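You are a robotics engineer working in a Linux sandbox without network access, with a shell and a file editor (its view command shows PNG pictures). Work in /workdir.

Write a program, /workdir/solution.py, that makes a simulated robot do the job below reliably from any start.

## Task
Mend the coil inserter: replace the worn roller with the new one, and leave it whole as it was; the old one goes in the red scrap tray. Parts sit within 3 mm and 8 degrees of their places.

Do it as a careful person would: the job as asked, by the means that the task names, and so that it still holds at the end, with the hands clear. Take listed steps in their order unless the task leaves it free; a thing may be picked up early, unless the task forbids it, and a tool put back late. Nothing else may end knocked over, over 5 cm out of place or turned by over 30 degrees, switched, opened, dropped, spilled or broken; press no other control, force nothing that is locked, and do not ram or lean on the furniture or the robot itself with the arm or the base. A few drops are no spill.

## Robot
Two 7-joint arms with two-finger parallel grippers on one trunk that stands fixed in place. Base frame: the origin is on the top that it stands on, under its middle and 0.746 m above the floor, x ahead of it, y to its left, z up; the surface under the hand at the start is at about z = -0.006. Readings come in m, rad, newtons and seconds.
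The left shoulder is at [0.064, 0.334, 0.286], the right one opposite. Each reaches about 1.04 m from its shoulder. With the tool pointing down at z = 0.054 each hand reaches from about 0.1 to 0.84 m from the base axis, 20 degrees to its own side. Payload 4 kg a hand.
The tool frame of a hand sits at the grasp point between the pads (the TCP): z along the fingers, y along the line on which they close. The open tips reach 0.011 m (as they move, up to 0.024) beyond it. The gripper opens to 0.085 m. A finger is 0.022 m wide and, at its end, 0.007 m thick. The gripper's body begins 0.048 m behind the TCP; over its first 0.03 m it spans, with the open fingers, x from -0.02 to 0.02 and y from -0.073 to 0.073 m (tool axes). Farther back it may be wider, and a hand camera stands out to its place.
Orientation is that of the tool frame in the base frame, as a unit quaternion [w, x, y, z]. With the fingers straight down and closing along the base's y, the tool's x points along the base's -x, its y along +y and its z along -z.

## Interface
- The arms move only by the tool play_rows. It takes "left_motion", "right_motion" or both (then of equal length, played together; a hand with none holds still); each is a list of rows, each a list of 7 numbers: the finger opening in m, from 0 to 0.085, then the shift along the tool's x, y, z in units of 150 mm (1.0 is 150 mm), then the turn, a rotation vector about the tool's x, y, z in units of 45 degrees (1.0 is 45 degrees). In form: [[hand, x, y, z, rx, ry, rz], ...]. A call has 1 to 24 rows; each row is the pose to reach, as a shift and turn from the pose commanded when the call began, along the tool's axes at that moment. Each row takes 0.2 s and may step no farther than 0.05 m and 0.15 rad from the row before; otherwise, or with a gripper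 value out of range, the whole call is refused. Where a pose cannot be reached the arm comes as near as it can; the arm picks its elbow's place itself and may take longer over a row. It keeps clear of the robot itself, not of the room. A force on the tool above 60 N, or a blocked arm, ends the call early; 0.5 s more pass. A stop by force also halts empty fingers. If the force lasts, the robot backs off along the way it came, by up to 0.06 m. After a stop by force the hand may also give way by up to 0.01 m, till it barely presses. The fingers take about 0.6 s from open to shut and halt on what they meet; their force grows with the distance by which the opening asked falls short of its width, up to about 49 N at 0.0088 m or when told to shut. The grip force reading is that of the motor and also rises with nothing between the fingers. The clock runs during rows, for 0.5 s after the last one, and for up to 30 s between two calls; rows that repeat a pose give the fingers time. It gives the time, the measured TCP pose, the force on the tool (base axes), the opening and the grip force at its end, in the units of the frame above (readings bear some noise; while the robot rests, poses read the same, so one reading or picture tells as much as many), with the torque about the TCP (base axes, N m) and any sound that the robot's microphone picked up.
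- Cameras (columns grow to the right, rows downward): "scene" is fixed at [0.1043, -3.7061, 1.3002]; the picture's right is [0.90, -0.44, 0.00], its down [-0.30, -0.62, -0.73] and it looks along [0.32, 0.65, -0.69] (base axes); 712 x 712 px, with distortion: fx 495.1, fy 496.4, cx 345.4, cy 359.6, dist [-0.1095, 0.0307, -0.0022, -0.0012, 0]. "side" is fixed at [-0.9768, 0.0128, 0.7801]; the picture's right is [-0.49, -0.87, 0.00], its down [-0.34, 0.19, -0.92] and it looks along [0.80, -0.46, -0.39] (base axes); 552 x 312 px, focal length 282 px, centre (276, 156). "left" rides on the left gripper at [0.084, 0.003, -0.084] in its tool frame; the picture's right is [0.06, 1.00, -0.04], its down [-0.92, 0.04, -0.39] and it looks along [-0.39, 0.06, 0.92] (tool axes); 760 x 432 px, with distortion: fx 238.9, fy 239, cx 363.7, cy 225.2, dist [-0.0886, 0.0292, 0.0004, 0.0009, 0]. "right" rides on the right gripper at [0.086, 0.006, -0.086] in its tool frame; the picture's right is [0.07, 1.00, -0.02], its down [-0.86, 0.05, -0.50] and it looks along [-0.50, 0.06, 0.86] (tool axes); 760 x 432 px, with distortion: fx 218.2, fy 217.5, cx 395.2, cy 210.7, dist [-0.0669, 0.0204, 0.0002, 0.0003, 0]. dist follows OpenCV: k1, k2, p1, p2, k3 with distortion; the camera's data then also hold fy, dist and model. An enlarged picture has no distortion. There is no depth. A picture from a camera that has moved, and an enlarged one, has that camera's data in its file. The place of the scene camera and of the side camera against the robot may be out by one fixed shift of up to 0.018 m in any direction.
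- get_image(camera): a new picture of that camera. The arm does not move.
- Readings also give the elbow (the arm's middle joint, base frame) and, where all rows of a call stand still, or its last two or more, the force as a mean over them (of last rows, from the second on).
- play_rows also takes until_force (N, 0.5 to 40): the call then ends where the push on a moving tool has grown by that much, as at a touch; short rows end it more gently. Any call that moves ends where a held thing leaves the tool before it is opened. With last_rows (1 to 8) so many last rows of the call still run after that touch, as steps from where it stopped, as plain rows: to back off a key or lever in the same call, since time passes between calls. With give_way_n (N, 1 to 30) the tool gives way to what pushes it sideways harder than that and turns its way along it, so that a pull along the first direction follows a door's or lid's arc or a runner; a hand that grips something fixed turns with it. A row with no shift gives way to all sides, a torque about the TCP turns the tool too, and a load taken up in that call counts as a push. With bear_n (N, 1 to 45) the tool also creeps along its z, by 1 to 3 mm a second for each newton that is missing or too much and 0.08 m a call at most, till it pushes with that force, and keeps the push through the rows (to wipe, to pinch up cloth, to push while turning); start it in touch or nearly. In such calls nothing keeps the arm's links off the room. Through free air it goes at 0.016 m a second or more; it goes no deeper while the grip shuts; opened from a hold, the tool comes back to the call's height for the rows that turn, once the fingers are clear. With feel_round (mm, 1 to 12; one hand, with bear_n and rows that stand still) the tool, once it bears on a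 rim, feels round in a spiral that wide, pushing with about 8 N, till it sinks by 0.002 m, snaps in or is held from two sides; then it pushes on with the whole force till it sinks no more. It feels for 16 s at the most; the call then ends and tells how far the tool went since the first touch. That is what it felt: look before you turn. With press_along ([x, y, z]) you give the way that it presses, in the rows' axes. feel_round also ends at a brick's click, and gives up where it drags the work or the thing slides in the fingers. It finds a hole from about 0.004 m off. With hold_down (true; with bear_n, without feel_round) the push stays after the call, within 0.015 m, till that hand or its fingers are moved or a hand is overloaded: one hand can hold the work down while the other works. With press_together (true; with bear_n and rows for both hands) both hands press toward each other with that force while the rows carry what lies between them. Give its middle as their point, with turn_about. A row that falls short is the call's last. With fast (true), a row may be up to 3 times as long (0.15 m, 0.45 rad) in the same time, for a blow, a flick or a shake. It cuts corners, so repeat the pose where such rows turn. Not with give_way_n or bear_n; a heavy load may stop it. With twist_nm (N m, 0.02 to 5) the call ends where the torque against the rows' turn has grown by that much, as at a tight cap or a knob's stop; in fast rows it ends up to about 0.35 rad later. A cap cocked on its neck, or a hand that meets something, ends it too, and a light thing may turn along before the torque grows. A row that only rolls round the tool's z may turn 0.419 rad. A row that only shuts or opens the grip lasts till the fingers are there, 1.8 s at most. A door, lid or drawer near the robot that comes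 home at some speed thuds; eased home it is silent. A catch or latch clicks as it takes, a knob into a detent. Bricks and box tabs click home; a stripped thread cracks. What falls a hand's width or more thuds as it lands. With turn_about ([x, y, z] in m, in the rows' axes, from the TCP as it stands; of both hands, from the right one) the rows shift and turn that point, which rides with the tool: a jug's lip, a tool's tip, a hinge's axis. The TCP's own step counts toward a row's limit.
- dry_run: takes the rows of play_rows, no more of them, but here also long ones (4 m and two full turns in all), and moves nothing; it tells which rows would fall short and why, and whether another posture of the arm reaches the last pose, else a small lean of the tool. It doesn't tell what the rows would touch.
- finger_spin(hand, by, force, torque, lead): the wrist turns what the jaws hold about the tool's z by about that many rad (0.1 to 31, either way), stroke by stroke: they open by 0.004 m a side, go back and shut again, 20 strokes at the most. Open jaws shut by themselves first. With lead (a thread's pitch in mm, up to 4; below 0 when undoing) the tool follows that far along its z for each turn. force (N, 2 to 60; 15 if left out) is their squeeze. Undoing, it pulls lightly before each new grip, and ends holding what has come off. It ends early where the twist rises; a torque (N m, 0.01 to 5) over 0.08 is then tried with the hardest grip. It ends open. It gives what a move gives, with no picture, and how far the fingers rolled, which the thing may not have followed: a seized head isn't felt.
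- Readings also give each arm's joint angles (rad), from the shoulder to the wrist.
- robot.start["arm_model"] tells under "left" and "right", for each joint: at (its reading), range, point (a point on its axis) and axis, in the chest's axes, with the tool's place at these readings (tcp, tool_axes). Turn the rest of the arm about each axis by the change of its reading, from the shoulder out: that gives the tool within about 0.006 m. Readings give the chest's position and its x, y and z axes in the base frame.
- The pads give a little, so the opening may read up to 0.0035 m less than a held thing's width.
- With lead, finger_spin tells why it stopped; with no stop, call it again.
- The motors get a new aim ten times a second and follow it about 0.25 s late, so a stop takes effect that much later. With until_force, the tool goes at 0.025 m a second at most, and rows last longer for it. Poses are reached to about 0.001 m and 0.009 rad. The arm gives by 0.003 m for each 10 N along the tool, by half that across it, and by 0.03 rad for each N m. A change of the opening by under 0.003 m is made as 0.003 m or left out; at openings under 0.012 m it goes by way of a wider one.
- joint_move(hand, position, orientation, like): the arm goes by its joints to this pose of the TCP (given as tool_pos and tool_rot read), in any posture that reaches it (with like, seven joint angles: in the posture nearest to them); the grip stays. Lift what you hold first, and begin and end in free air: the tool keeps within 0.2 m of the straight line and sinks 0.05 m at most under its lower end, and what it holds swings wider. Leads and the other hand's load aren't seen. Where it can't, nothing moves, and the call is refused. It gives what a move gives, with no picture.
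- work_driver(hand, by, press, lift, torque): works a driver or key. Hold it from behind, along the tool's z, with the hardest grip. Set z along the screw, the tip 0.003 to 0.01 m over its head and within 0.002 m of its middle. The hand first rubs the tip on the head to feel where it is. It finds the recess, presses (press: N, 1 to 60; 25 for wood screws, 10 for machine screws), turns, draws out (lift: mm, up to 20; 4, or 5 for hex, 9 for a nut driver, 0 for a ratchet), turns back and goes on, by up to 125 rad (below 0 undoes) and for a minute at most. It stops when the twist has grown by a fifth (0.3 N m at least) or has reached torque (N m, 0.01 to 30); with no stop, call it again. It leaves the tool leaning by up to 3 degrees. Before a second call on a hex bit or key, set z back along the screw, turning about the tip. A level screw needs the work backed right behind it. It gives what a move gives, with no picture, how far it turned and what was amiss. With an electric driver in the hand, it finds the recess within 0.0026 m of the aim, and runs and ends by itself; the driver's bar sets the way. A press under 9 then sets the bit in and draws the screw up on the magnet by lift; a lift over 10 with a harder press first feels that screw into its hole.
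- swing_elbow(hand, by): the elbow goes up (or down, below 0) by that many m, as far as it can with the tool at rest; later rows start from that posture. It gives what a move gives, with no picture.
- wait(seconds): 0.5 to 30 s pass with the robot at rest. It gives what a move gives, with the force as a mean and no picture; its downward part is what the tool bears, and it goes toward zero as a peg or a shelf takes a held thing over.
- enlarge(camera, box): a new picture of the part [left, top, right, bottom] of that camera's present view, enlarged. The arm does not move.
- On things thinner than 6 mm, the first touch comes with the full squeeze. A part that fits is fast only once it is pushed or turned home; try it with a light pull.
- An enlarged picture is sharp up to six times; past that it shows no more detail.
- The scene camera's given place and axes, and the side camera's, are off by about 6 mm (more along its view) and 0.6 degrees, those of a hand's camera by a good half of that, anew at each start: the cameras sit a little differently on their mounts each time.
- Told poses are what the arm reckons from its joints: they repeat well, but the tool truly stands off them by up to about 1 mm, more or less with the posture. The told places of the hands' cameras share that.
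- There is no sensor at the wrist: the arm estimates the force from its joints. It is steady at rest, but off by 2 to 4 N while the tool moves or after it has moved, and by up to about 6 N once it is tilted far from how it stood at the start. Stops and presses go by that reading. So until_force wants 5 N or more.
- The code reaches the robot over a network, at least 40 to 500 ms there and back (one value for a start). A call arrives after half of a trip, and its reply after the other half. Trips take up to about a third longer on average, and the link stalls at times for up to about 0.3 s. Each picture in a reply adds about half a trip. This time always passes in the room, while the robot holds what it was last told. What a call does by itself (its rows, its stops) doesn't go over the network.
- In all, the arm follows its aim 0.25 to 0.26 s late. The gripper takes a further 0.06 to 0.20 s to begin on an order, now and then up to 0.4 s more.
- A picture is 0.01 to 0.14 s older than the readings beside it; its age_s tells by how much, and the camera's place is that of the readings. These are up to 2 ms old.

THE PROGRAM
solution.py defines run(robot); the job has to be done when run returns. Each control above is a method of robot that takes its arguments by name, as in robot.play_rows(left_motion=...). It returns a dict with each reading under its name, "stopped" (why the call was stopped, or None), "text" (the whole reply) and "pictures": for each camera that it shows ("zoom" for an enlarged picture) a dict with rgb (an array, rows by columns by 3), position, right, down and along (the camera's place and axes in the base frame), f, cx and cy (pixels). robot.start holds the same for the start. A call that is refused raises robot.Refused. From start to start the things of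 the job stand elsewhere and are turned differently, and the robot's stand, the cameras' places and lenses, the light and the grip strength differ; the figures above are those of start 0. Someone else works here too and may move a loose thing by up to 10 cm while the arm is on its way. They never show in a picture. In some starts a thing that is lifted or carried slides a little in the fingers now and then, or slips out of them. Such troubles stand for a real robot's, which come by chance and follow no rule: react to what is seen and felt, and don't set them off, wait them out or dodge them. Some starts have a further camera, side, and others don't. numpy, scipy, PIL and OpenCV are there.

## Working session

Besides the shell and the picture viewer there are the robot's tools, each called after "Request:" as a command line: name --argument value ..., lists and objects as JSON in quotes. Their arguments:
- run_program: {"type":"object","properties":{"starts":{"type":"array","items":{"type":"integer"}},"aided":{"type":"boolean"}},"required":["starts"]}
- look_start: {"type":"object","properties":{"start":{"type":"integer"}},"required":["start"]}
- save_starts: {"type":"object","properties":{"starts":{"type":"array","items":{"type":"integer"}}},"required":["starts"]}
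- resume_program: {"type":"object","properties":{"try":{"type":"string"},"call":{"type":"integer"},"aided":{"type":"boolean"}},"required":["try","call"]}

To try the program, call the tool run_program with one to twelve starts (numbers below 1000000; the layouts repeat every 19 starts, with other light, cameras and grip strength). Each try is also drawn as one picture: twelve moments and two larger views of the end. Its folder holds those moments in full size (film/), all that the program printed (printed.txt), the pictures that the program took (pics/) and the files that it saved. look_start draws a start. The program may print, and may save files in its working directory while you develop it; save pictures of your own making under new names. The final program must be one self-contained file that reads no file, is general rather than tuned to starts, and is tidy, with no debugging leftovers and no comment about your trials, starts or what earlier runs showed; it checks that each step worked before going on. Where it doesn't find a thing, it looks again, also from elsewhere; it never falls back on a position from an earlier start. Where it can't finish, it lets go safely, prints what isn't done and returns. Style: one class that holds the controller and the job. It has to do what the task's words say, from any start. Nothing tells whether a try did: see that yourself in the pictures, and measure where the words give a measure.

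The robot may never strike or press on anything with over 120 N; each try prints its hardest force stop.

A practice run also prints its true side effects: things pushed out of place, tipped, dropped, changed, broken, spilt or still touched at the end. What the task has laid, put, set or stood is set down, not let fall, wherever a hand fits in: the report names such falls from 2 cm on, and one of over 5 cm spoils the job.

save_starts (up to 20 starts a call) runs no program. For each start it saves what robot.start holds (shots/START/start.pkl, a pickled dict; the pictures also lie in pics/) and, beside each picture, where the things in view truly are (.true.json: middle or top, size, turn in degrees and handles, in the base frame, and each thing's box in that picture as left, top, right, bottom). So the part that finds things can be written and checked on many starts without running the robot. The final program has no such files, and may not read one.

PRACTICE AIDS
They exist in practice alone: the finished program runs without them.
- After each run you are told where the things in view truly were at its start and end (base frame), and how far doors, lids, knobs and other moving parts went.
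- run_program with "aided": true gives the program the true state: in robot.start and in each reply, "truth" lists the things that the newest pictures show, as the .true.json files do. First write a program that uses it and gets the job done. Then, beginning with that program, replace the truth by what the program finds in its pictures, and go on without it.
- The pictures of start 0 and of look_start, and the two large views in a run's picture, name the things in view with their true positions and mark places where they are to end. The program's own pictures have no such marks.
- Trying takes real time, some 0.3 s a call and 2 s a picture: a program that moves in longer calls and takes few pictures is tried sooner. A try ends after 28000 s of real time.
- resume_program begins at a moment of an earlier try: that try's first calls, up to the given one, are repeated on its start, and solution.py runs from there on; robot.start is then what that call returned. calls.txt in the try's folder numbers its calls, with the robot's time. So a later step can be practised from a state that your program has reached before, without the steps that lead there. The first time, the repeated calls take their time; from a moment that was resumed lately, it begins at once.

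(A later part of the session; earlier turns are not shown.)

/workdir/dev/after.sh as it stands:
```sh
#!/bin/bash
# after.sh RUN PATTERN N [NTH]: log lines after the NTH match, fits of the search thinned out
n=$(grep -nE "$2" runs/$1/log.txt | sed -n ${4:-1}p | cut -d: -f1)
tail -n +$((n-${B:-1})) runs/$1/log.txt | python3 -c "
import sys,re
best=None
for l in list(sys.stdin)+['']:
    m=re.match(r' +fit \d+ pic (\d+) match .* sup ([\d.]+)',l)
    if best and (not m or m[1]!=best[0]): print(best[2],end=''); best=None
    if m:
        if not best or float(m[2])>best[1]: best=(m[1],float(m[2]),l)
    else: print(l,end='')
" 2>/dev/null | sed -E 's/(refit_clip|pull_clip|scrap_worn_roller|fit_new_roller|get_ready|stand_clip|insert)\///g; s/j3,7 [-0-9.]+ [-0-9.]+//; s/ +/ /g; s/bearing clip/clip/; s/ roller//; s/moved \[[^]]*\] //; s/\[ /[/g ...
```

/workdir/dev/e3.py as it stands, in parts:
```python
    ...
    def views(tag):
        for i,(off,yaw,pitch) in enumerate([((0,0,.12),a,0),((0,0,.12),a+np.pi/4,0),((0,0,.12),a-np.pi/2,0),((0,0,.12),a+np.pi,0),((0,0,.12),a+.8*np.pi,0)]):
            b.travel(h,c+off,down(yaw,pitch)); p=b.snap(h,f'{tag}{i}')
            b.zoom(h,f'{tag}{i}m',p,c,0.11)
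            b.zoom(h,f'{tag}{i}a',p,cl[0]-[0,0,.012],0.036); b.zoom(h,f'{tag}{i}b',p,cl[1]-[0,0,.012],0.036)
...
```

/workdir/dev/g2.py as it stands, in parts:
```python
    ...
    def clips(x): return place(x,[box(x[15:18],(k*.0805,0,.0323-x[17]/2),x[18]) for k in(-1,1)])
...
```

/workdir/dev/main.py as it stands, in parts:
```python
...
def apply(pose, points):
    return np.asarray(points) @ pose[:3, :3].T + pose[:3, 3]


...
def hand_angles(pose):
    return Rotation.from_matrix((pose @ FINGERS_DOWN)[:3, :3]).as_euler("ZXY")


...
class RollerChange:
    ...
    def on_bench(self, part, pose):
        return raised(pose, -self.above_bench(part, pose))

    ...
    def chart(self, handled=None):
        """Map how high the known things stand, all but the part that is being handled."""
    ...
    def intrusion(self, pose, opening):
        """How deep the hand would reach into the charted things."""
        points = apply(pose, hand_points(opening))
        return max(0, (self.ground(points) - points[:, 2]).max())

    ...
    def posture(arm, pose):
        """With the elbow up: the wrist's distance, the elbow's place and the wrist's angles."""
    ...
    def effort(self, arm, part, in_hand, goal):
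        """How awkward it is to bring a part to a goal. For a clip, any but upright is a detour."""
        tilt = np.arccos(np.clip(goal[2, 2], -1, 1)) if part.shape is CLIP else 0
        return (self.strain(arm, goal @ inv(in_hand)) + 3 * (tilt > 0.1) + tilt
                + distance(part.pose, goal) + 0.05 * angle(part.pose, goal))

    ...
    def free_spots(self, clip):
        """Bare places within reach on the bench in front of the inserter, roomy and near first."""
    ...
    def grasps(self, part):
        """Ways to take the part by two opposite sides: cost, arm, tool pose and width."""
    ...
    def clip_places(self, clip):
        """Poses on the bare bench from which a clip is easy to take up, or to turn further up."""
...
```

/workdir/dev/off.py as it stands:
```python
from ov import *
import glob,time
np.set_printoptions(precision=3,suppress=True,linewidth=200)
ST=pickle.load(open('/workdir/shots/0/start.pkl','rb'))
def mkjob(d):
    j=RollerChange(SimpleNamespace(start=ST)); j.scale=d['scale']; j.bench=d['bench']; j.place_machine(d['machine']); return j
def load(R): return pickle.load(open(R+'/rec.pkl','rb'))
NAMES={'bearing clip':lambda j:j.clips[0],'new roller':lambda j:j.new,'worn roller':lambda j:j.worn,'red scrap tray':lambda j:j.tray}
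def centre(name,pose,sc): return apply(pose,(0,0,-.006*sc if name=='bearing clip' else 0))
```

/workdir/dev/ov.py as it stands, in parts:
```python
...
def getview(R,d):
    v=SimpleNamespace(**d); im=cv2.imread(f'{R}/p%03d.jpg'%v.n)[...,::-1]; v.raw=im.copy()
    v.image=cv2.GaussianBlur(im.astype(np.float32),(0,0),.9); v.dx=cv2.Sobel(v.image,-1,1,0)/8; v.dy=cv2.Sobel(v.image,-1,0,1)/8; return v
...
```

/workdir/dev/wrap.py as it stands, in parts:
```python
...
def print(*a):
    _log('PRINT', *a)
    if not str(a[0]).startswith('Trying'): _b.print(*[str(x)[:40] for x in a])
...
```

```bash
cd /workdir; sed -i 's/pic (\\d+) match /pic (\\d+) (?:match|fit_part) /' dev/after.sh; grep -n "re.match" dev/after.sh; B=4 dev/after.sh 014_start19 'fell short' 12; echo ======; B=1 dev/after.sh 014_start20 FORCED 50
```

```text
8:    m=re.match(r' +fit \d+ pic (\d+) (?:match|fit_part) .* sup ([\d.]+)',l)
 fit 74 pic 17 fit_part clip sup 1.00 vis 1.00 [0.1452 -0.1119 0.0118] 5.3deg ERR [-3.9 -5.8 10.1]
47 84s clip_places/free_spots/hover/travel l [0.1995, -0.2023, 0.2265] [60 0 0] F [0 0 2] w 0.0853 g0 
49 87s take/travel l [0.1231, -0.1809, 0.1624] [117 -28 12] F [2 0 2] w 0.0491 g0 {'left hand out of reach, approached as far as the arm can': 'row 9 
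50 88s take/travel l [0.1227, -0.1805, 0.1617] [117 -28 11] F [1 0 3] w 0.0491 g0 
PRINT Trying again: the arm fell short of its goal
51 89s back_off/rise l [0.1228, -0.1805, 0.1618] [117 -28 11] F [1 0 3] w 0.0491 g0 
52 90s clip_places/free_spots/hover/travel l [0.1237, -0.1807, 0.1627] [117 -28 11] F [0 -2 2] w 0.0853 g0 {'left hand out of reach, approached as far
53 91s clip_places/free_spots/hover/travel l [0.1237, -0.1807, 0.1628] [117 -28 11] F [0 -2 2] w 0.0853 g0 
PRINT Trying again: the arm fell short of its goal
54 92s back_off/rise l [0.1238, -0.1806, 0.1638] [117 -28 11] F [1 -2 2] w 0.0853 g0 
55 93s clip_places/free_spots/hover/travel l [0.1238, -0.1806, 0.1638] [117 -28 11] F [1 -2 2] w 0.0853 g0 {'left hand out of reach, approached as far
56 94s clip_places/free_spots/hover/travel l [0.1238, -0.1806, 0.1638] [117 -28 11] F [1 -2 2] w 0.0853 g0 
======
38 72s carry r [0.2519, -0.0348, 0.0887] [-95 0 0] F [1 -1 0] w 0.0595 g0 
PRINT FORCED DROP clip 4 6
39 74s carry r [0.2519, -0.0348, 0.0887] [-95 0 0] F [1 -1 0] w 0.0 g28 
PRINT Trying again: the clip has slipped out of the fingers
40 76s back_off/rise r [0.2517, -0.0354, 0.16] [-95 0 0] F [0 -1 -1] w 0.0 g28 
41 77s locate/hover/travel r [0.2516, -0.0356, 0.2253] [-90 0 0] F [0 -1 0] w 0.0852 g0 
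 TRUTH clip [0.273, -0.133, 0.003] -94.0 90
 fit 58 pic 16 fit_part clip sup 0.51 vis 1.00 [0.3414 -0.2391 0.0501] 8.8deg ERR [14.1 -26.7 -27.3]
 fit 65 pic 17 fit_part clip sup 0.53 vis 1.00 [0.0579 0.0091 0.0796] 3.3deg ERR [-216.3 136.4 75.2]
 fit 101 pic 18 fit_part clip sup 0.93 vis 1.00 [0.2735 -0.128 0.0004] 10.2deg ERR [0.1 -1. -2.6]
46 84s locate/hover/travel r [0.273, -0.1266, 0.2253] [-120 0 0] F [1 0 -1] w 0.0852 g0 
 fit 113 pic 19 fit_part clip sup 0.86 vis 1.00 [0.2729 -0.1273 -0.0001] 3.0deg ERR [-0.6 -0.3 -3.2]
48 85s clip_places/free_spots/hover/travel r [0.2269, -0.1152, 0.2249] [-120 0 0] F [1 0 0] w 0.0852 g0 
50 88s take/drag_clear/travel r [0.2736, -0.1265, 0.0553] [-115 0 0] F [0 0 -1] w 0.0 g26 
51 90s take/drag_clear/lower r [0.2741, -0.1263, 0.0348] [-115 0 0] F [0 -1 0] w 0.0 g27 {'stopped': 'TOUCH'}
52 92s take/drag_clear r [0.2718, -0.1514, 0.0347] [-115 0 0] F [1 0 0] w 0.0 g26 
PRINT Trying again: the fingers had no room at the clip
53 95s back_off/rise r [0.2715, -0.1515, 0.1606] [-115 0 0] F [1 0 -1] w 0.0 g26 
54 96s locate/hover/travel r [0.2738, -0.1269, 0.2258] [-120 0 0] F [0 -1 -1] w 0.0852 g0 
 TRUTH clip [0.272, -0.138, 0.003] -94.0 90
 fit 135 pic 22 fit_part clip sup 0.57 vis 1.00 [0.3303 -0.2433 0.0155] 6.2deg ERR [4.4 -32.5 -61.2]
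 fit 149 pic 23 fit_part clip sup 0.75 vis 1.00 [0.3518 -0.0378 0.0014] 5.5deg ERR [80.3 106.1 -0.9]
 fit 179 pic 24 fit_part clip sup 0.72 vis 1.00 [0.5096 -0.1347 0.0311] 7.0deg ERR [177.5 74.7 -44.9]
 fit 209 pic 25 fit_part clip sup 0.85 vis 1.00 [0.2719 -0.1321 -0.0011] 7.1deg ERR [-0.5 -0.1 -4.3]
 fit 230 pic 26 fit_part clip sup 0.37 vis 1.00 [0.1024 -0.3001 -0.0055] 10.6deg ERR [-174.8 -161.2 -11.3]
61 107s locate/hover/travel r [0.2733, -0.1307, 0.225] [150 0 0] F [0 0 0] w 0.0852 g0 
 fit 243 pic 27 fit_part clip sup 0.72 vis 1.00 [0.2727 -0.131 0.0006] 1.2deg ERR [0.3 1. -2.4]
63 109s clip_places/free_spots/hover/travel r [0.2274, -0.1149, 0.2249] [150 0 0] F [1 0 0] w 0.0852 g0 
65 111s take/drag_clear/travel r [0.2734, -0.1318, 0.0549] [149 0 0] F [-1 -1 -1] w 0.0 g27 
66 114s take/drag_clear/lower r [0.2725, -0.1312, 0.0344] [148 0 0] F [0 -1 0] w 0.0 g27 {'stopped': 'TOUCH'}
67 116s take/drag_clear r [0.2714, -0.1561, 0.0346] [148 0 0] F [0 -1 -1] w 0.0 g27 
PRINT Trying again: the fingers had no room at the clip
68 119s back_off/rise r [0.2719, -0.1557, 0.1604] [148 0 0] F [0 0 0] w 0.0 g28 
69 120s locate/hover/travel r [0.2736, -0.1317, 0.2258] [150 0 0] F [0 -1 0] w 0.0852 g0 
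 TRUTH clip [0.273, -0.144, 0.003] -94.0 90
 TRUTH clip [0.329, -0.208, 0.081] -95.0 0
 fit 269 pic 30 fit_part clip sup 0.44 vis 1.00 [0.2939 0.048 0.0728] 10.2deg ERR [15. 192.8 69. ]
 fit 300 pic 31 fit_part clip sup 1.00 vis 1.00 [0.3297 -0.2095 0.0851] 9.1deg ERR [0.3 -2.4 -1.9]
 fit 320 pic 32 fit_part clip sup 0.78 vis 1.00 [0.2725 -0.1369 -0.0017] 18.2deg ERR [-0.3 7.4 -10.7]
 fit 325 pic 33 fit_part clip sup 0.41 vis 1.00 [0.2661 0.0839 0.0347] 5.5deg ERR [-2.3 224.9 34. ]
 fit 364 pic 34 fit_part clip sup 0.38 vis 1.00 [0.1242 -0.328 0.0207] 12.9deg ERR [-146.8 -179.1 20.6]
76 131s locate/hover/travel r [0.2751, -0.1382, 0.2248] [-120 0 0] F [1 -1 0] w 0.0852 g0 
 fit 373 pic 35 fit_part clip sup 0.65 vis 1.00 [0.2763 -0.1349 0.0156] 10.7deg ERR [5.6 9.4 18.1]
78 133s locate/hover/travel r [0.2737, -0.132, 0.3656] [-120 0 0] F [0 -2 0] w 0.0852 g0 
 fit 383 pic 37 fit_part clip sup 0.92 vis 1.00 [0.3301 -0.2102 0.0821] 9.6deg ERR [1. -1.9 -4.9]
 fit 413 pic 38 fit_part clip sup 0.49 vis 1.00 [0.5091 -0.1512 0.0816] 7.1deg ERR [182.8 51.5 1.3]
 fit 439 pic 39 fit_part clip sup 0.64 vis 1.00 [0.3487 -0.0385 -0.0143] 11.6deg ERR [76.2 111.5 -17. ]
 fit 463 pic 40 fit_part clip sup 0.52 vis 1.00 [0.5088 -0.3824 0.0248] 5.4deg ERR [182.7 -177. -60.8]
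 fit 479 pic 41 fit_part clip sup 0.53 vis 1.00 [0.4864 -0.2242 0.105 ] 2.7deg ERR [152.7 -14.6 20.6]
85 144s locate/hover/travel r [0.2561, -0.1169, 0.3653] [-30 0 0] F [0 -1 0] w 0.0852 g0 
```

```bash
cd /workdir; grep -n "out of reach" runs/014_start19/log.txt | head -3 | cut -c1-600; grep -n "out of reach" runs/014_start20/log.txt | head -3 | cut -c1-600; python3 dev/ov.py 3 runs/014_start20 113 243 p20 runs/014_start22 p16 p17 p18
```

```text
113:49 87s pull_clip/stand_clip/take/travel  l [0.1231, -0.1809, 0.1624] [117 -28  12] F [2 0 2] w 0.0491 g0 j3,7 0.3 -0.7 {'left hand out of reach, approached as far as the arm can': 'row 9 (row 9: the arm would meet the other arm; short by 0.01 m and 0.14 rad)'}
117:52 90s pull_clip/stand_clip/clip_places/free_spots/hover/travel  l [0.1237, -0.1807, 0.1627] [117 -28  11] F [ 0 -2  2] w 0.0853 g0 j3,7 0.3 -0.7 {'left hand out of reach, approached as far as the arm can': 'row 1 (row 1: the arm would meet the other arm; short by 0.016 m and 0.122 rad)'}
121:55 93s pull_clip/stand_clip/clip_places/free_spots/hover/travel  l [0.1238, -0.1806, 0.1638] [117 -28  11] F [ 1 -2  2] w 0.0853 g0 j3,7 0.3 -0.7 {'left hand out of reach, approached as far as the arm can': 'row 1 (row 1: the arm would meet the other arm; short by 0.011 m and 0.14 rad)'}
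```

View /workdir/pics/v1.png

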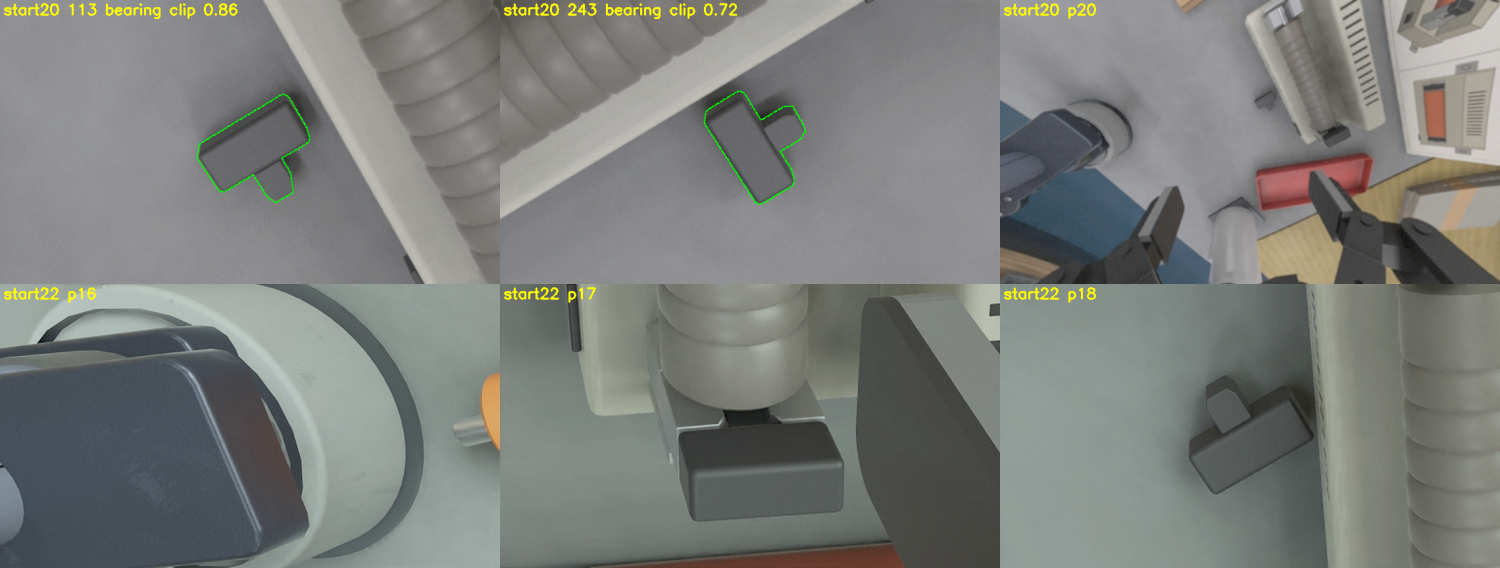

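```bash
cd /workdir; B=1 dev/after.sh 014_start24 FORCED 62 3
```

```text
76 129s carry r [0.2498, -0.0432, 0.0736] [-102 0 0] F [2 -1 -1] w 0.0604 g0 
PRINT FORCED DROP clip 1 5
77 130s carry r [0.2498, -0.0433, 0.0734] [-102 0 0] F [2 -1 -1] w 0.0 g30 
PRINT Trying again: the clip has slipped out of the fingers
78 133s back_off/rise r [0.2491, -0.0428, 0.1662] [-102 0 0] F [1 0 -1] w 0.0 g29 
79 134s locate/hover/travel r [0.2507, -0.045, 0.2315] [-90 0 0] F [2 0 0] w 0.0852 g0 
 TRUTH clip [0.253, -0.037, 0.007] -93.0 90
 TRUTH clip [0.334, -0.198, 0.08] -97.0 0
 fit 186 pic 30 fit_part clip sup 0.57 vis 1.00 [0.3282 -0.1776 0.1049] 6.1deg ERR [-7.3 18.7 19.9]
 fit 188 pic 31 fit_part clip sup 0.99 vis 1.00 [0.2546 -0.0304 0.007 ] 3.9deg ERR [1.3 1. -0. ]
83 141s locate/hover/travel r [0.2546, -0.0297, 0.2308] [180 0 0] F [1 -1 0] w 0.0852 g0 
 fit 211 pic 32 fit_part clip sup 0.98 vis 1.00 [0.2541 -0.0325 0.0061] 1.2deg ERR [0.8 -1.1 -0.9]
85 144s clip_places/free_spots/hover/travel r [0.2346, -0.1073, 0.2306] [180 0 0] F [1 1 1] w 0.0852 g0 
87 148s take/travel r [0.2551, -0.0322, 0.1076] [-93 0 0] F [1 1 0] w 0.0492 g0 
 fit 221 pic 34 fit_part clip sup 0.99 vis 1.00 [0.2539 -0.0312 0.007 ] 0.8deg ERR [0.6 0.2 -0. ]
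89 149s take/close_on/travel r [0.2532, -0.0304, 0.0619] [-93 0 0] F [1 0 0] w 0.0492 g0 
90 152s take/close_on/lower r [0.2531, -0.0302, 0.0276] [-93 0 0] F [1 -1 1] w 0.0492 g0 
91 153s take/close_on/fingers r [0.253, -0.0303, 0.0276] [-93 0 0] F [1 -1 2] w 0.0331 g37 
 INHAND clip [-6.7 -0.6 20.6] 36.0 90
 fit 222 pic 35 fit_part clip sup 0.99 vis 1.00 [0.2531 -0.0323 0.0066] 0.8deg ERR [0.8 -0.9 -0.5]
93 156s take/rise r [0.2538, -0.0303, 0.0512] [-93 0 0] F [1 0 0] w 0.0331 g37 
94 157s carry/travel r [0.1936, -0.0848, 0.0642] [-97 0 -1] F [1 0 0] w 0.0331 g36 
 INHAND clip [-6.9 0.4 20.3] 70.0 91
 fit 224 pic 36 fit_part clip sup 1.00 vis 1.00 [0.1937 -0.0874 0.0434] 0.1deg ERR [0. -0.9 -0.6]
96 158s bring_down/travel r [0.1939, -0.0841, 0.0543] [-97 0 -1] F [0 0 0] w 0.0331 g37 
97 162s bring_down/lower r [0.1935, -0.0837, 0.0278] [-97 0 -1] F [1 0 1] w 0.0331 g37 {'stopped': 'TOUCH'}
98 163s release/fingers r [0.1935, -0.0837, 0.0278] [-97 0 -1] F [1 0 0] w 0.0413 g0 
99 164s release/rise r [0.1936, -0.084, 0.0582] [-97 0 -1] F [1 0 0] w 0.0413 g0 
100 165s release/rise r [0.1942, -0.0841, 0.1079] [-97 0 -1] F [1 0 -1] w 0.0604 g0 
 TRUTH clip [0.193, -0.091, 0.007] -97.0 90
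 fit 226 pic 37 fit_part clip sup 1.00 vis 1.00 [0.1942 -0.0851 0.007 ] 0.8deg ERR [0.5 0.4 -0.1]
102 167s clip_places/free_spots/hover/travel r [0.2343, -0.1061, 0.2303] [-120 0 0] F [1 0 -1] w 0.0852 g0 
104 170s take/travel r [0.1936, -0.0842, 0.1073] [-97 0 0] F [0 0 0] w 0.0492 g0 
 fit 227 pic 39 fit_part clip sup 1.00 vis 1.00 [0.1943 -0.0849 0.0072] 0.7deg ERR [0.6 0.6 0.2]
106 171s take/close_on/travel r [0.1941, -0.0838, 0.0627] [-97 0 0] F [1 0 1] w 0.0492 g0 
107 174s take/close_on/lower r [0.1938, -0.084, 0.0269] [-97 0 0] F [2 -2 0] w 0.0492 g0 
108 176s take/close_on/fingers r [0.1939, -0.0838, 0.0272] [-97 0 0] F [2 -2 1] w 0.0331 g37 
 INHAND clip [-7.2 -0. 20.2] -8.0 90
 fit 228 pic 40 fit_part clip sup 1.00 vis 1.00 [0.1941 -0.0863 0.0064] 0.9deg ERR [0.4 -0.8 -0.6]
110 178s take/rise r [0.1938, -0.0841, 0.0514] [-97 0 0] F [1 -1 0] w 0.0331 g37 
111 180s carry/travel r [0.1939, -0.0035, 0.064] [-97 0 -1] F [1 0 0] w 0.0331 g37 
 INHAND clip [-7.3 0.1 20.1] 59.0 91
 fit 230 pic 41 fit_part clip sup 1.00 vis 1.00 [0.1939 -0.0062 0.0431] 0.2deg ERR [0.2 -0.7 -0.9]
113 181s bring_down/travel r [0.1937, -0.0035, 0.0539] [-97 0 -1] F [1 0 1] w 0.0331 g37 
114 184s bring_down/lower r [0.194, -0.0034, 0.0273] [-97 0 -1] F [2 0 1] w 0.0331 g37 {'stopped': 'TOUCH'}
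115 186s release/fingers r [0.1941, -0.0033, 0.0273] [-97 0 -1] F [2 0 0] w 0.0413 g0 
116 187s release/rise r [0.1936, -0.0036, 0.0572] [-97 0 -1] F [1 0 0] w 0.0413 g0 
117 188s release/rise r [0.1941, -0.0034, 0.1079] [-97 0 -1] F [1 -1 -1] w 0.0604 g0 
 TRUTH clip [0.193, -0.011, 0.007] -97.0 90
 fit 232 pic 42 fit_part clip sup 1.00 vis 1.00 [0.1947 -0.0049 0.0068] 0.9deg ERR [1. 0.6 -0.2]
119 190s clip_places/free_spots/hover/travel r [0.2353, -0.1067, 0.2313] [-120 0 0] F [0 0 0] w 0.0852 g0 
121 193s take/travel r [0.1947, -0.004, 0.1067] [-97 0 0] F [2 0 2] w 0.0492 g0 
122 195s take/travel swing_elbow r [0.1945, -0.0039, 0.1075] [-97 0 0] F [2 0 1] w 0.0492 g0 
 fit 233 pic 44 fit_part clip sup 1.00 vis 1.00 [0.1947 -0.0049 0.0068] 0.6deg ERR [1. 0.6 -0.3]
124 196s take/close_on/travel r [0.1949, -0.0038, 0.0624] [-97 0 0] F [1 -1 0] w 0.0492 g0 
125 199s take/close_on/lower r [0.1942, -0.0041, 0.0271] [-97 0 0] F [1 0 2] w 0.0492 g0 
126 201s take/close_on/fingers r [0.1942, -0.0039, 0.0272] [-97 0 0] F [1 0 2] w 0.0331 g38 
 INHAND clip [-7.2 -0.1 20.2] -107.0 90
 fit 234 pic 45 fit_part clip sup 0.99 vis 1.00 [0.1943 -0.0062 0.0065] 0.7deg ERR [0.6 -0.7 -0.6]
128 203s take/rise r [0.1946, -0.0035, 0.0517] [-97 0 0] F [2 -1 0] w 0.0331 g36 
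129 204s carry/travel r [0.1932, -0.0839, 0.0639] [-97 0 0] F [1 1 1] w 0.0331 g37 
 INHAND clip [-7. -0.3 20. ] 113.0 91
```

```bash
cd /workdir/dev; cat > u1.py <<'E'
from off import *
R='/workdir/runs/014_start24'; rec,views=load(R)
d=views[38]; print(d['where']); j=mkjob(d); j.arm=j.arms[1]; j.arm.aim=d['tool']
c=j.clips[0]; c.seated=False; c.pose=rec[225]['res']['pose']; c.pose=j.on_bench(c,c.pose); print(c.pose)
v=getview(R,d['view']); j.look=lambda *a,**k:v; j.hover=lambda *a,**k:True
sp=j.free_spots(c); print(np.array(sp))
t=time.time(); goals=j.clip_places(c); print(len(goals),time.time()-t, sum(g[2,2]>.99 for g in goals))
j.chart(c)
for cost,arm,g,w in sorted(j.grasps(c),key=lambda o:o[0]):
    if cost<np.inf:
        ih=inv(g)@c.pose
        print('%.2f'%cost,arm.name,np.degrees(hand_angles(g)).round(), 'up %.2f'%min(j.effort(arm,c,ih,x) for x in goals if x[2,2]>.99),'all %.2f'%min(j.effort(arm,c,ih,x) for x in goals), 'intr',min(j.intrusion(x@inv(ih),.045) for x in goals if x[2,2]>.99))
E
python3 u1.py
```

```text
pull_clip/stand_clip/clip_places/free_spots
[[-0.     0.992  0.126  0.194]
 [-0.    -0.126  0.992 -0.085]
 [ 1.     0.     0.     0.008]
 [ 0.     0.     0.     1.   ]]
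[[ 0.194 -0.007 -0.001]
 [ 0.174 -0.007 -0.001]
 [ 0.214 -0.007 -0.001]
 [ 0.194 -0.167 -0.001]
 [ 0.114 -0.107 -0.001]
 [ 0.134 -0.027 -0.001]
 [ 0.254 -0.027 -0.001]
 [ 0.174 -0.167 -0.001]]
266 0.18944072723388672 64
0.03 right [-97.   0.  -0.] up inf all 4.65 intr 0.05132037051711791
0.10 left [83. -0. -0.] up inf all 4.75 intr 0.08332038893132152
0.14 right [-97.   0.  -8.] up inf all 4.79 intr 0.031282878774673485
0.24 left [83. -0.  8.] up inf all 4.89 intr 0.0685383971975938
0.24 left [83. -0. -8.] up inf all 4.89 intr 0.10029224692866966
0.28 right [-97.   0. -16.] up inf all 4.93 intr 0.010272924886707557
0.38 left [83. -0. 16.] up inf all 5.03 intr 0.05205880702976649
0.38 left [ 83.  -0. -16.] up inf all 5.03 intr 0.1256029738748415
0.42 right [-97.   0. -24.] up inf all 5.07 intr 0
0.52 left [ 83.  -0. -24.] up inf all 5.17 intr 0.16916723931944166
0.52 left [-97.   0. -24.] up inf all 5.17 intr 0
0.54 left [-97.   0. -16.] up inf all 5.07 intr 0.010272924886707557
0.56 right [-97.   0. -32.] up inf all 5.21 intr 0
0.67 left [-97.   0.  -8.] up inf all 4.93 intr 0.031282878774673485
0.69 left [-97.   0. -32.] up inf all 5.32 intr 0
0.70 right [-97.   0. -40.] up inf all 5.38 intr 0
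0.84 right [-97.   0. -48.] up inf all 5.52 intr 0
```

```bash
cd /workdir/dev; cat >> u1.py <<'E'
print(ih)
for x in [x for x in goals if x[2,2]>.99][:16]:
    p=x@inv(ih); po=j.posture(arm,p); hand=apply(p,[(0,0,-.1),(0,0,-.2),(0,0,-arm.links[2])])
    print(p[:3,3],np.degrees(hand_angles(p)).round(),'reach %.2f flex %.2f twist %.2f intr %.3f other %.2f'%(po.reach,po.flex,po.twist,j.intrusion(p,.045),norm((hand-j.arms[0].shoulder)[:,:2],axis=1).min()))
print(arm.links, [ (m['range']) for m in [ST['arm_model']['right']]])
E
python3 u1.py | tail -22
```

```text
0.84 right [-97.   0. -48.] up inf all 5.52 intr 0
[[-0.743 -0.     0.669  0.   ]
 [-0.     1.     0.     0.   ]
 [-0.669 -0.    -0.743  0.024]
 [ 0.     0.     0.     1.   ]]
[ 0.192 -0.023  0.037] [-97.  -0.  42.] reach 0.15 flex 1.37 twist 2.71 intr 0.000 other 0.44
[ 0.204 -0.019  0.037] [-52.   0.  42.] reach 0.31 flex 0.74 twist -3.08 intr 0.000 other 0.44
[ 0.21  -0.009  0.037] [-7.  0. 42.] reach 0.47 flex 1.08 twist -2.77 intr 0.000 other 0.41
[0.207 0.003 0.037] [38.  0. 42.] reach 0.56 flex 1.41 twist -2.93 intr 0.000 other 0.35
[0.196 0.009 0.037] [83.  0. 42.] reach 0.57 flex 1.46 twist 3.03 intr 0.000 other 0.20
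[0.185 0.006 0.037] [128.   0.  42.] reach 0.50 flex 1.21 twist 2.79 intr 0.000 other 0.16
[ 0.179 -0.005  0.037] [173.   0.  42.] reach 0.37 flex 0.82 twist 2.89 intr 0.220 other 0.32
[ 0.182 -0.017  0.037] [-142.    0.   42.] reach 0.20 flex 0.98 twist -2.68 intr 0.000 other 0.40
[ 0.172 -0.023  0.037] [-97.  -0.  42.] reach 0.14 flex 1.52 twist 2.72 intr 0.064 other 0.43
[ 0.184 -0.019  0.037] [-52.   0.  42.] reach 0.30 flex 0.73 twist 3.12 intr 0.000 other 0.44
[ 0.19  -0.009  0.037] [-7.  0. 42.] reach 0.45 flex 1.05 twist -2.78 intr 0.000 other 0.40
[0.187 0.003 0.037] [38.  0. 42.] reach 0.55 flex 1.38 twist -2.92 intr 0.000 other 0.34
[0.176 0.009 0.037] [83.  0. 42.] reach 0.57 flex 1.45 twist 3.06 intr 0.000 other 0.18
[0.165 0.006 0.037] [128.   0.  42.] reach 0.51 flex 1.22 twist 2.81 intr 0.000 other 0.17
[ 0.159 -0.005  0.037] [173.   0.  42.] reach 0.37 flex 0.84 twist 2.88 intr 0.220 other 0.32
[ 0.162 -0.017  0.037] [-142.    0.   42.] reach 0.20 flex 0.93 twist -2.68 intr 0.000 other 0.39
[0.421 0.314 0.31 ] [[[-3.05433, 3.05433], [-2.19911, 2.19911], [-3.05433, 3.05433], [0.03491, 2.53073], [-3.05433, 3.05433], [-2.04204, 2.04204], [-3.05433, 3.05433]]]
```

```bash
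cd /workdir; grep -c "drag_clear " runs/01[2-4]*/log.txt | grep -v ":0"; B=1 dev/after.sh 014_start23 FORCED 40 2
```

```text
runs/013_start14/log.txt:1
runs/013_start16/log.txt:3
runs/013_start5/log.txt:6
runs/014_start20/log.txt:6
runs/014_start21/log.txt:2
runs/014_start22/log.txt:9
runs/014_start23/log.txt:7
140 227s carry l [0.313, -0.1842, 0.1051] [100 0 0] F [-1 1 -1] w 0.06 g0 
PRINT FORCED DROP clip 3 7
141 228s carry l [0.313, -0.1842, 0.1052] [100 0 0] F [-1 1 -1] w 0.0 g38 
PRINT Trying again: the clip has slipped out of the fingers
142 230s back_off/rise l [0.3124, -0.184, 0.1632] [100 0 0] F [0 -1 -2] w 0.0 g38 
143 231s locate/hover/travel l [0.3132, -0.1835, 0.2288] [90 0 0] F [-1 0 -3] w 0.0856 g1 
 TRUTH clip [0.304, -0.174, 0.004] -140.0 90
 fit 1145 pic 79 fit_part clip sup 0.98 vis 1.00 [0.2746 -0.0319 0.0024] 13.6deg ERR [0.8 2.1 -1.6]
146 235s locate/hover/travel l [0.2743, -0.0341, 0.2289] [90 0 0] F [0 -3 0] w 0.0848 g0 
 fit 1170 pic 80 fit_part clip sup 0.84 vis 1.00 [0.2744 -0.0329 0.0031] 3.0deg ERR [0.6 1.1 -1. ]
148 236s clip_places/free_spots/hover/travel l [0.2355, -0.0657, 0.2276] [90 0 0] F [-1 0 -1] w 0.0848 g0 
150 239s take/drag_clear/travel l [0.2739, -0.0335, 0.058] [86 0 0] F [-1 -1 0] w 0.0 g35 
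151 242s take/drag_clear/lower l [0.2747, -0.0341, 0.0356] [86 0 0] F [0 0 -1] w 0.0 g35 {'stopped': 'TOUCH'}
152 243s take/drag_clear l [0.2786, -0.0589, 0.0357] [86 0 0] F [0 0 -1] w 0.0 g35 
PRINT Trying again: the fingers had no room at the clip
153 247s back_off/rise l [0.2785, -0.0583, 0.1632] [86 0 0] F [0 -2 -2] w 0.0 g34 
154 248s locate/hover/travel l [0.274, -0.0331, 0.2287] [90 0 0] F [0 -1 -2] w 0.0848 g0 
 fit 1179 pic 83 fit_part clip sup 0.84 vis 1.00 [0.2751 -0.0368 0.0164] 5.4deg ERR [-2.6 -6.7 6.5]
 fit 1218 pic 84 fit_part clip sup 0.76 vis 1.00 [0.3095 -0.1711 0.0017] 16.9deg ERR [1. -0.9 -1.8]
 fit 1230 pic 85 fit_part clip sup 0.68 vis 1.00 [0.4694 0.0636 0.0705] 3.4deg ERR [188. 90.9 70.4]
 fit 1249 pic 86 fit_part clip sup 0.57 vis 1.00 [0.0785 -0.0425 0.1095] 3.8deg ERR [-205.2 -12.7 106.9]
 fit 1273 pic 87 fit_part clip sup 0.66 vis 1.00 [0.3995 -0.0177 0.1218] 7.4deg ERR [125.4 12.7 113.4]
161 258s locate/hover/travel l [0.2747, -0.0362, 0.2284] [180 0 0] F [1 0 -2] w 0.0848 g0 
 fit 1294 pic 88 fit_part clip sup 0.93 vis 1.00 [0.2704 -0.0319 -0.0063] 7.7deg ERR [-7.9 -2.6 -16.1]
163 259s clip_places/free_spots/hover/travel l [0.2356, -0.0653, 0.2278] [180 0 0] F [0 0 -2] w 0.0848 g0 
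165 262s take/drag_clear/travel l [0.2737, -0.031, 0.058] [-162 0 0] F [0 1 -1] w 0.0 g38 
166 265s take/drag_clear/lower l [0.2733, -0.0315, 0.0358] [-162 0 0] F [-1 0 -1] w 0.0 g38 {'stopped': 'TOUCH'}
167 266s take/drag_clear l [0.2782, -0.0562, 0.0359] [-162 0 0] F [-2 0 -2] w 0.0 g38 
PRINT Trying again: the fingers had no room at the clip
168 270s back_off/rise l [0.2778, -0.0554, 0.1626] [-162 0 0] F [1 -2 -3] w 0.0 g37 
169 271s locate/hover/travel l [0.2729, -0.0317, 0.2276] [-150 0 0] F [0 -1 -3] w 0.0852 g0 
 fit 1305 pic 91 fit_part clip sup 0.97 vis 1.00 [0.3088 -0.1687 0.0024] 15.1deg ERR [0.3 1.5 -1.7]
172 275s locate/hover/travel l [0.3091, -0.1665, 0.2276] [-150 0 0] F [-1 0 -1] w 0.0852 g0 
 fit 1328 pic 92 fit_part clip sup 0.77 vis 1.00 [0.3087 -0.1676 0.0033] 1.0deg ERR [0.2 2.7 -0.8]
174 277s clip_places/free_spots/hover/travel l [0.2351, -0.0655, 0.2288] [-150 0 0] F [-1 -2 -2] w 0.0852 g0 
176 279s take/travel l [0.3094, -0.1671, 0.1042] [-140 0 0] F [0 -1 0] w 0.0512 g0 
 fit 1338 pic 94 fit_part clip sup 0.99 vis 1.00 [0.3083 -0.169 0.0041] 0.7deg ERR [-0.2 1.2 0.1]
178 280s take/close_on/travel l [0.3085, -0.1681, 0.0596] [-140 0 0] F [0 0 -1] w 0.0512 g0 
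179 283s take/close_on/lower l [0.3089, -0.1683, 0.0243] [-140 0 0] F [-2 -1 0] w 0.0512 g0 
180 285s take/close_on/fingers l [0.3089, -0.1684, 0.0246] [-140 0 0] F [-2 -1 0] w 0.0352 g46 
```

```bash
cd /workdir; grep -h "left the tool" runs/*/log.txt | cut -c1-130 | awk '{print $3, $4, $5,$6,$7}' | head -40; ls -d runs/0* | wc -l; B=1 dev/after.sh 013_start5 'drag_clear/travel' 24
```

```text
refit_clip/insert/carry/travel l [0.273, -0.1855, 0.1691]
rise l [0.2425, -0.2019, 0.1627]
refit_clip/insert/carry/travel r [0.2842, 0.0004, 0.1753]
refit_clip/insert/carry/travel l [0.272, -0.1851, 0.1286]
put_back/lower r [0.2909, -0.1321, 0.1013]
back_off/rise r [0.3254, -0.0271, 0.1465]
again: stopped in row 4
44
 fit 640 pic 80 match new sup 0.33 vis 0.71 [0.5008 -0.546 0.0381] 6.5deg ERR [1082.8 -638. 761.1]
188 278s take/drag_clear/travel r [0.4672, -0.5592, 0.1645] [57 19 0] F [-2 0 0] w 0.0163 g0 
189 279s take/drag_clear/travel r [0.4674, -0.5597, 0.1648] [57 19 0] F [-2 0 1] w 0.0163 g0 
190 284s take/drag_clear/travel r [0.4878, -0.5926, 0.1646] [-130 1 0] F [-4 0 0] w 0.0163 g0 
191 286s take/drag_clear/travel r [0.4877, -0.5929, 0.165] [-130 1 0] F [-4 0 0] w 0.0163 g0 
192 287s take/drag_clear/travel swing_elbow r [0.4877, -0.593, 0.1645] [-130 1 0] F [-2 -1 0] w 0.0163 g0 
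193 288s take/drag_clear/travel r [0.4883, -0.5958, 0.0885] [-116 -1 0] F [-1 0 1] w 0.0163 g0 
194 292s take/drag_clear/lower r [0.4889, -0.596, 0.0596] [-116 0 0] F [-2 0 2] w 0.0163 g0 
195 294s take/drag_clear r [0.4645, -0.5927, 0.0598] [-116 0 0] F [0 1 4] w 0.0163 g1 
PRINT Trying again: the fingers had no room at the new
196 297s back_off/rise r [0.4645, -0.5926, 0.1656] [-116 0 0] F [-2 -1 1] w 0.0163 g0 
197 298s locate/hover/travel r [0.3513, -0.518, 0.23] [-120 0 0] F [0 0 0] w 0.0852 g0 
 fit 647 pic 82 match new sup 0.62 vis 1.00 [0.4727 -0.5803 0.0697] 15.8deg ERR [1054.7 -672.3 792.7]
 fit 663 pic 83 match new sup 0.62 vis 1.00 [0.4724 -0.5797 0.0707] 16.5deg ERR [1054.4 -671.7 793.7]
 fit 677 pic 84 match new sup 0.59 vis 1.00 [0.4811 -0.5547 0.071 ] 14.8deg ERR [1063.1 -646.7 794. ]
 fit 700 pic 85 match new sup 0.41 vis 0.95 [0.5082 -0.4909 0.0816] 9.5deg ERR [1090.2 -582.9 804.6]
 fit 711 pic 86 match new sup 0.51 vis 1.00 [0.4665 -0.5962 0.071 ] 1.7deg ERR [1048.5 -688.2 794. ]
204 304s locate/hover/travel r [0.4015, -0.4239, 0.2296] [-150 0 0] F [-3 -3 2] w 0.0852 g0 
 fit 720 pic 87 match new sup 0.57 vis 1.00 [0.4829 -0.5592 0.0866] 0.2deg ERR [1064.9 -651.2 809.6]
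206 310s take/travel r [0.4165, -0.5361, 0.1892] [71 -36 0] F [0 0 0] w 0.0492 g0 
 fit 731 pic 88 match new sup 0.42 vis 0.71 [0.4562 -0.603 0.0812] 0.2deg ERR [1038.2 -695. 804.2]
208 313s take/drag_clear/travel r [0.4554, -0.6033, 0.1429] [70 0 0] F [-3 0 2] w 0.0163 g0 
209 317s take/drag_clear/lower r [0.4558, -0.6032, 0.1136] [70 0 0] F [-3 1 3] w 0.0163 g0 
210 318s take/drag_clear r [0.431, -0.6007, 0.1131] [70 0 0] F [0 0 0] w 0.0163 g0 
```

```bash
cd /workdir; cat dev/ed.py; diff <(cat dev/head.py dev/job.py) dev/main.py && echo same; B=1 dev/after.sh 013_start14 'drag_clear/travel' 10;  B=1 dev/after.sh 013_start16 'drag_clear/travel' 10
```

```text
class F:
    def __init__(f,p): f.p='/workdir/dev/'+p; f.s=open(f.p).read()
    def rep(f,a,b,n=1):
        assert f.s.count(a)==n,(f.s.count(a),a); f.s=f.s.replace(a,b); open(f.p,'w').write(f.s)
    def between(f,a,b,new):
        i=f.s.index(a); j=f.s.index(b,i); f.s=f.s[:i]+new+f.s[j:]; open(f.p,'w').write(f.s)
H=F('head.py'); J=F('job.py'); W=F('wrap.py')
same
 fit 1202 pic 133 match new sup 0.43 vis 0.60 [0.578 -0.4346 0.0225] 1.5deg ERR [500. -409.6 5.5]
286 544s take/drag_clear/travel r [0.5586, -0.4667, 0.113] [-103 0 0] F [0 0 0] w 0.016 g0 
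287 548s take/drag_clear/lower r [0.5588, -0.4664, 0.0838] [-103 0 0] F [-1 0 0] w 0.016 g0 
288 550s take/drag_clear r [0.5341, -0.4691, 0.0834] [-104 0 0] F [0 0 -1] w 0.016 g0 
PRINT Trying again: the fingers had no room at the new
289 553s back_off/rise r [0.5338, -0.469, 0.1663] [-103 0 0] F [0 0 -1] w 0.016 g0 
290 555s locate/hover/travel r [0.4014, -0.4672, 0.2311] [-90 0 0] F [1 1 -1] w 0.0848 g0 
 fit 1203 pic 135 match new sup 0.73 vis 1.00 [0.5916 -0.4771 -0.0093] 1.0deg ERR [513.6 -452.1 -26.3]
 fit 1218 pic 136 match new sup 0.66 vis 1.00 [0.5871 -0.4959 -0.0094] 0.7deg ERR [509.1 -470.9 -26.4]
 fit 1234 pic 137 match new sup 0.54 vis 1.00 [0.581 -0.5183 -0.0082] 12.8deg ERR [503. -493.3 -25.2]
 fit 444 pic 75 match clip sup 0.90 vis 1.00 [0.2773 -0.1539 0.003 ] 0.6deg 
232 475s take/drag_clear/travel l [0.2767, -0.1537, 0.0534] [49 0 0] F [-1 -2 0] w 0.0 g33 
233 477s take/drag_clear/travel l [0.2768, -0.1538, 0.0539] [49 0 0] F [-1 -2 0] w 0.0 g33 
234 478s take/drag_clear/lower l [0.2766, -0.1533, 0.0455] [49 0 0] F [1 -1 1] w 0.0 g32 {'stopped': 'TOUCH'}
235 480s take/drag_clear/lower l [0.2767, -0.1536, 0.0455] [49 0 0] F [1 -1 1] w 0.0 g33 {'stopped': 'TOUCH'}
236 482s take/drag_clear l [0.2794, -0.1281, 0.0454] [49 0 0] F [-1 -1 -1] w 0.0 g33 
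PRINT Trying again: the fingers had no room at the clip
237 486s back_off/rise l [0.279, -0.1283, 0.1621] [49 0 0] F [0 -1 1] w 0.0 g33 
238 487s locate/hover/travel l [0.2764, -0.1545, 0.2271] [60 0 0] F [0 0 -1] w 0.085 g0 
 TRUTH new [0.357, -0.095, 0.057] -95.0 56
```

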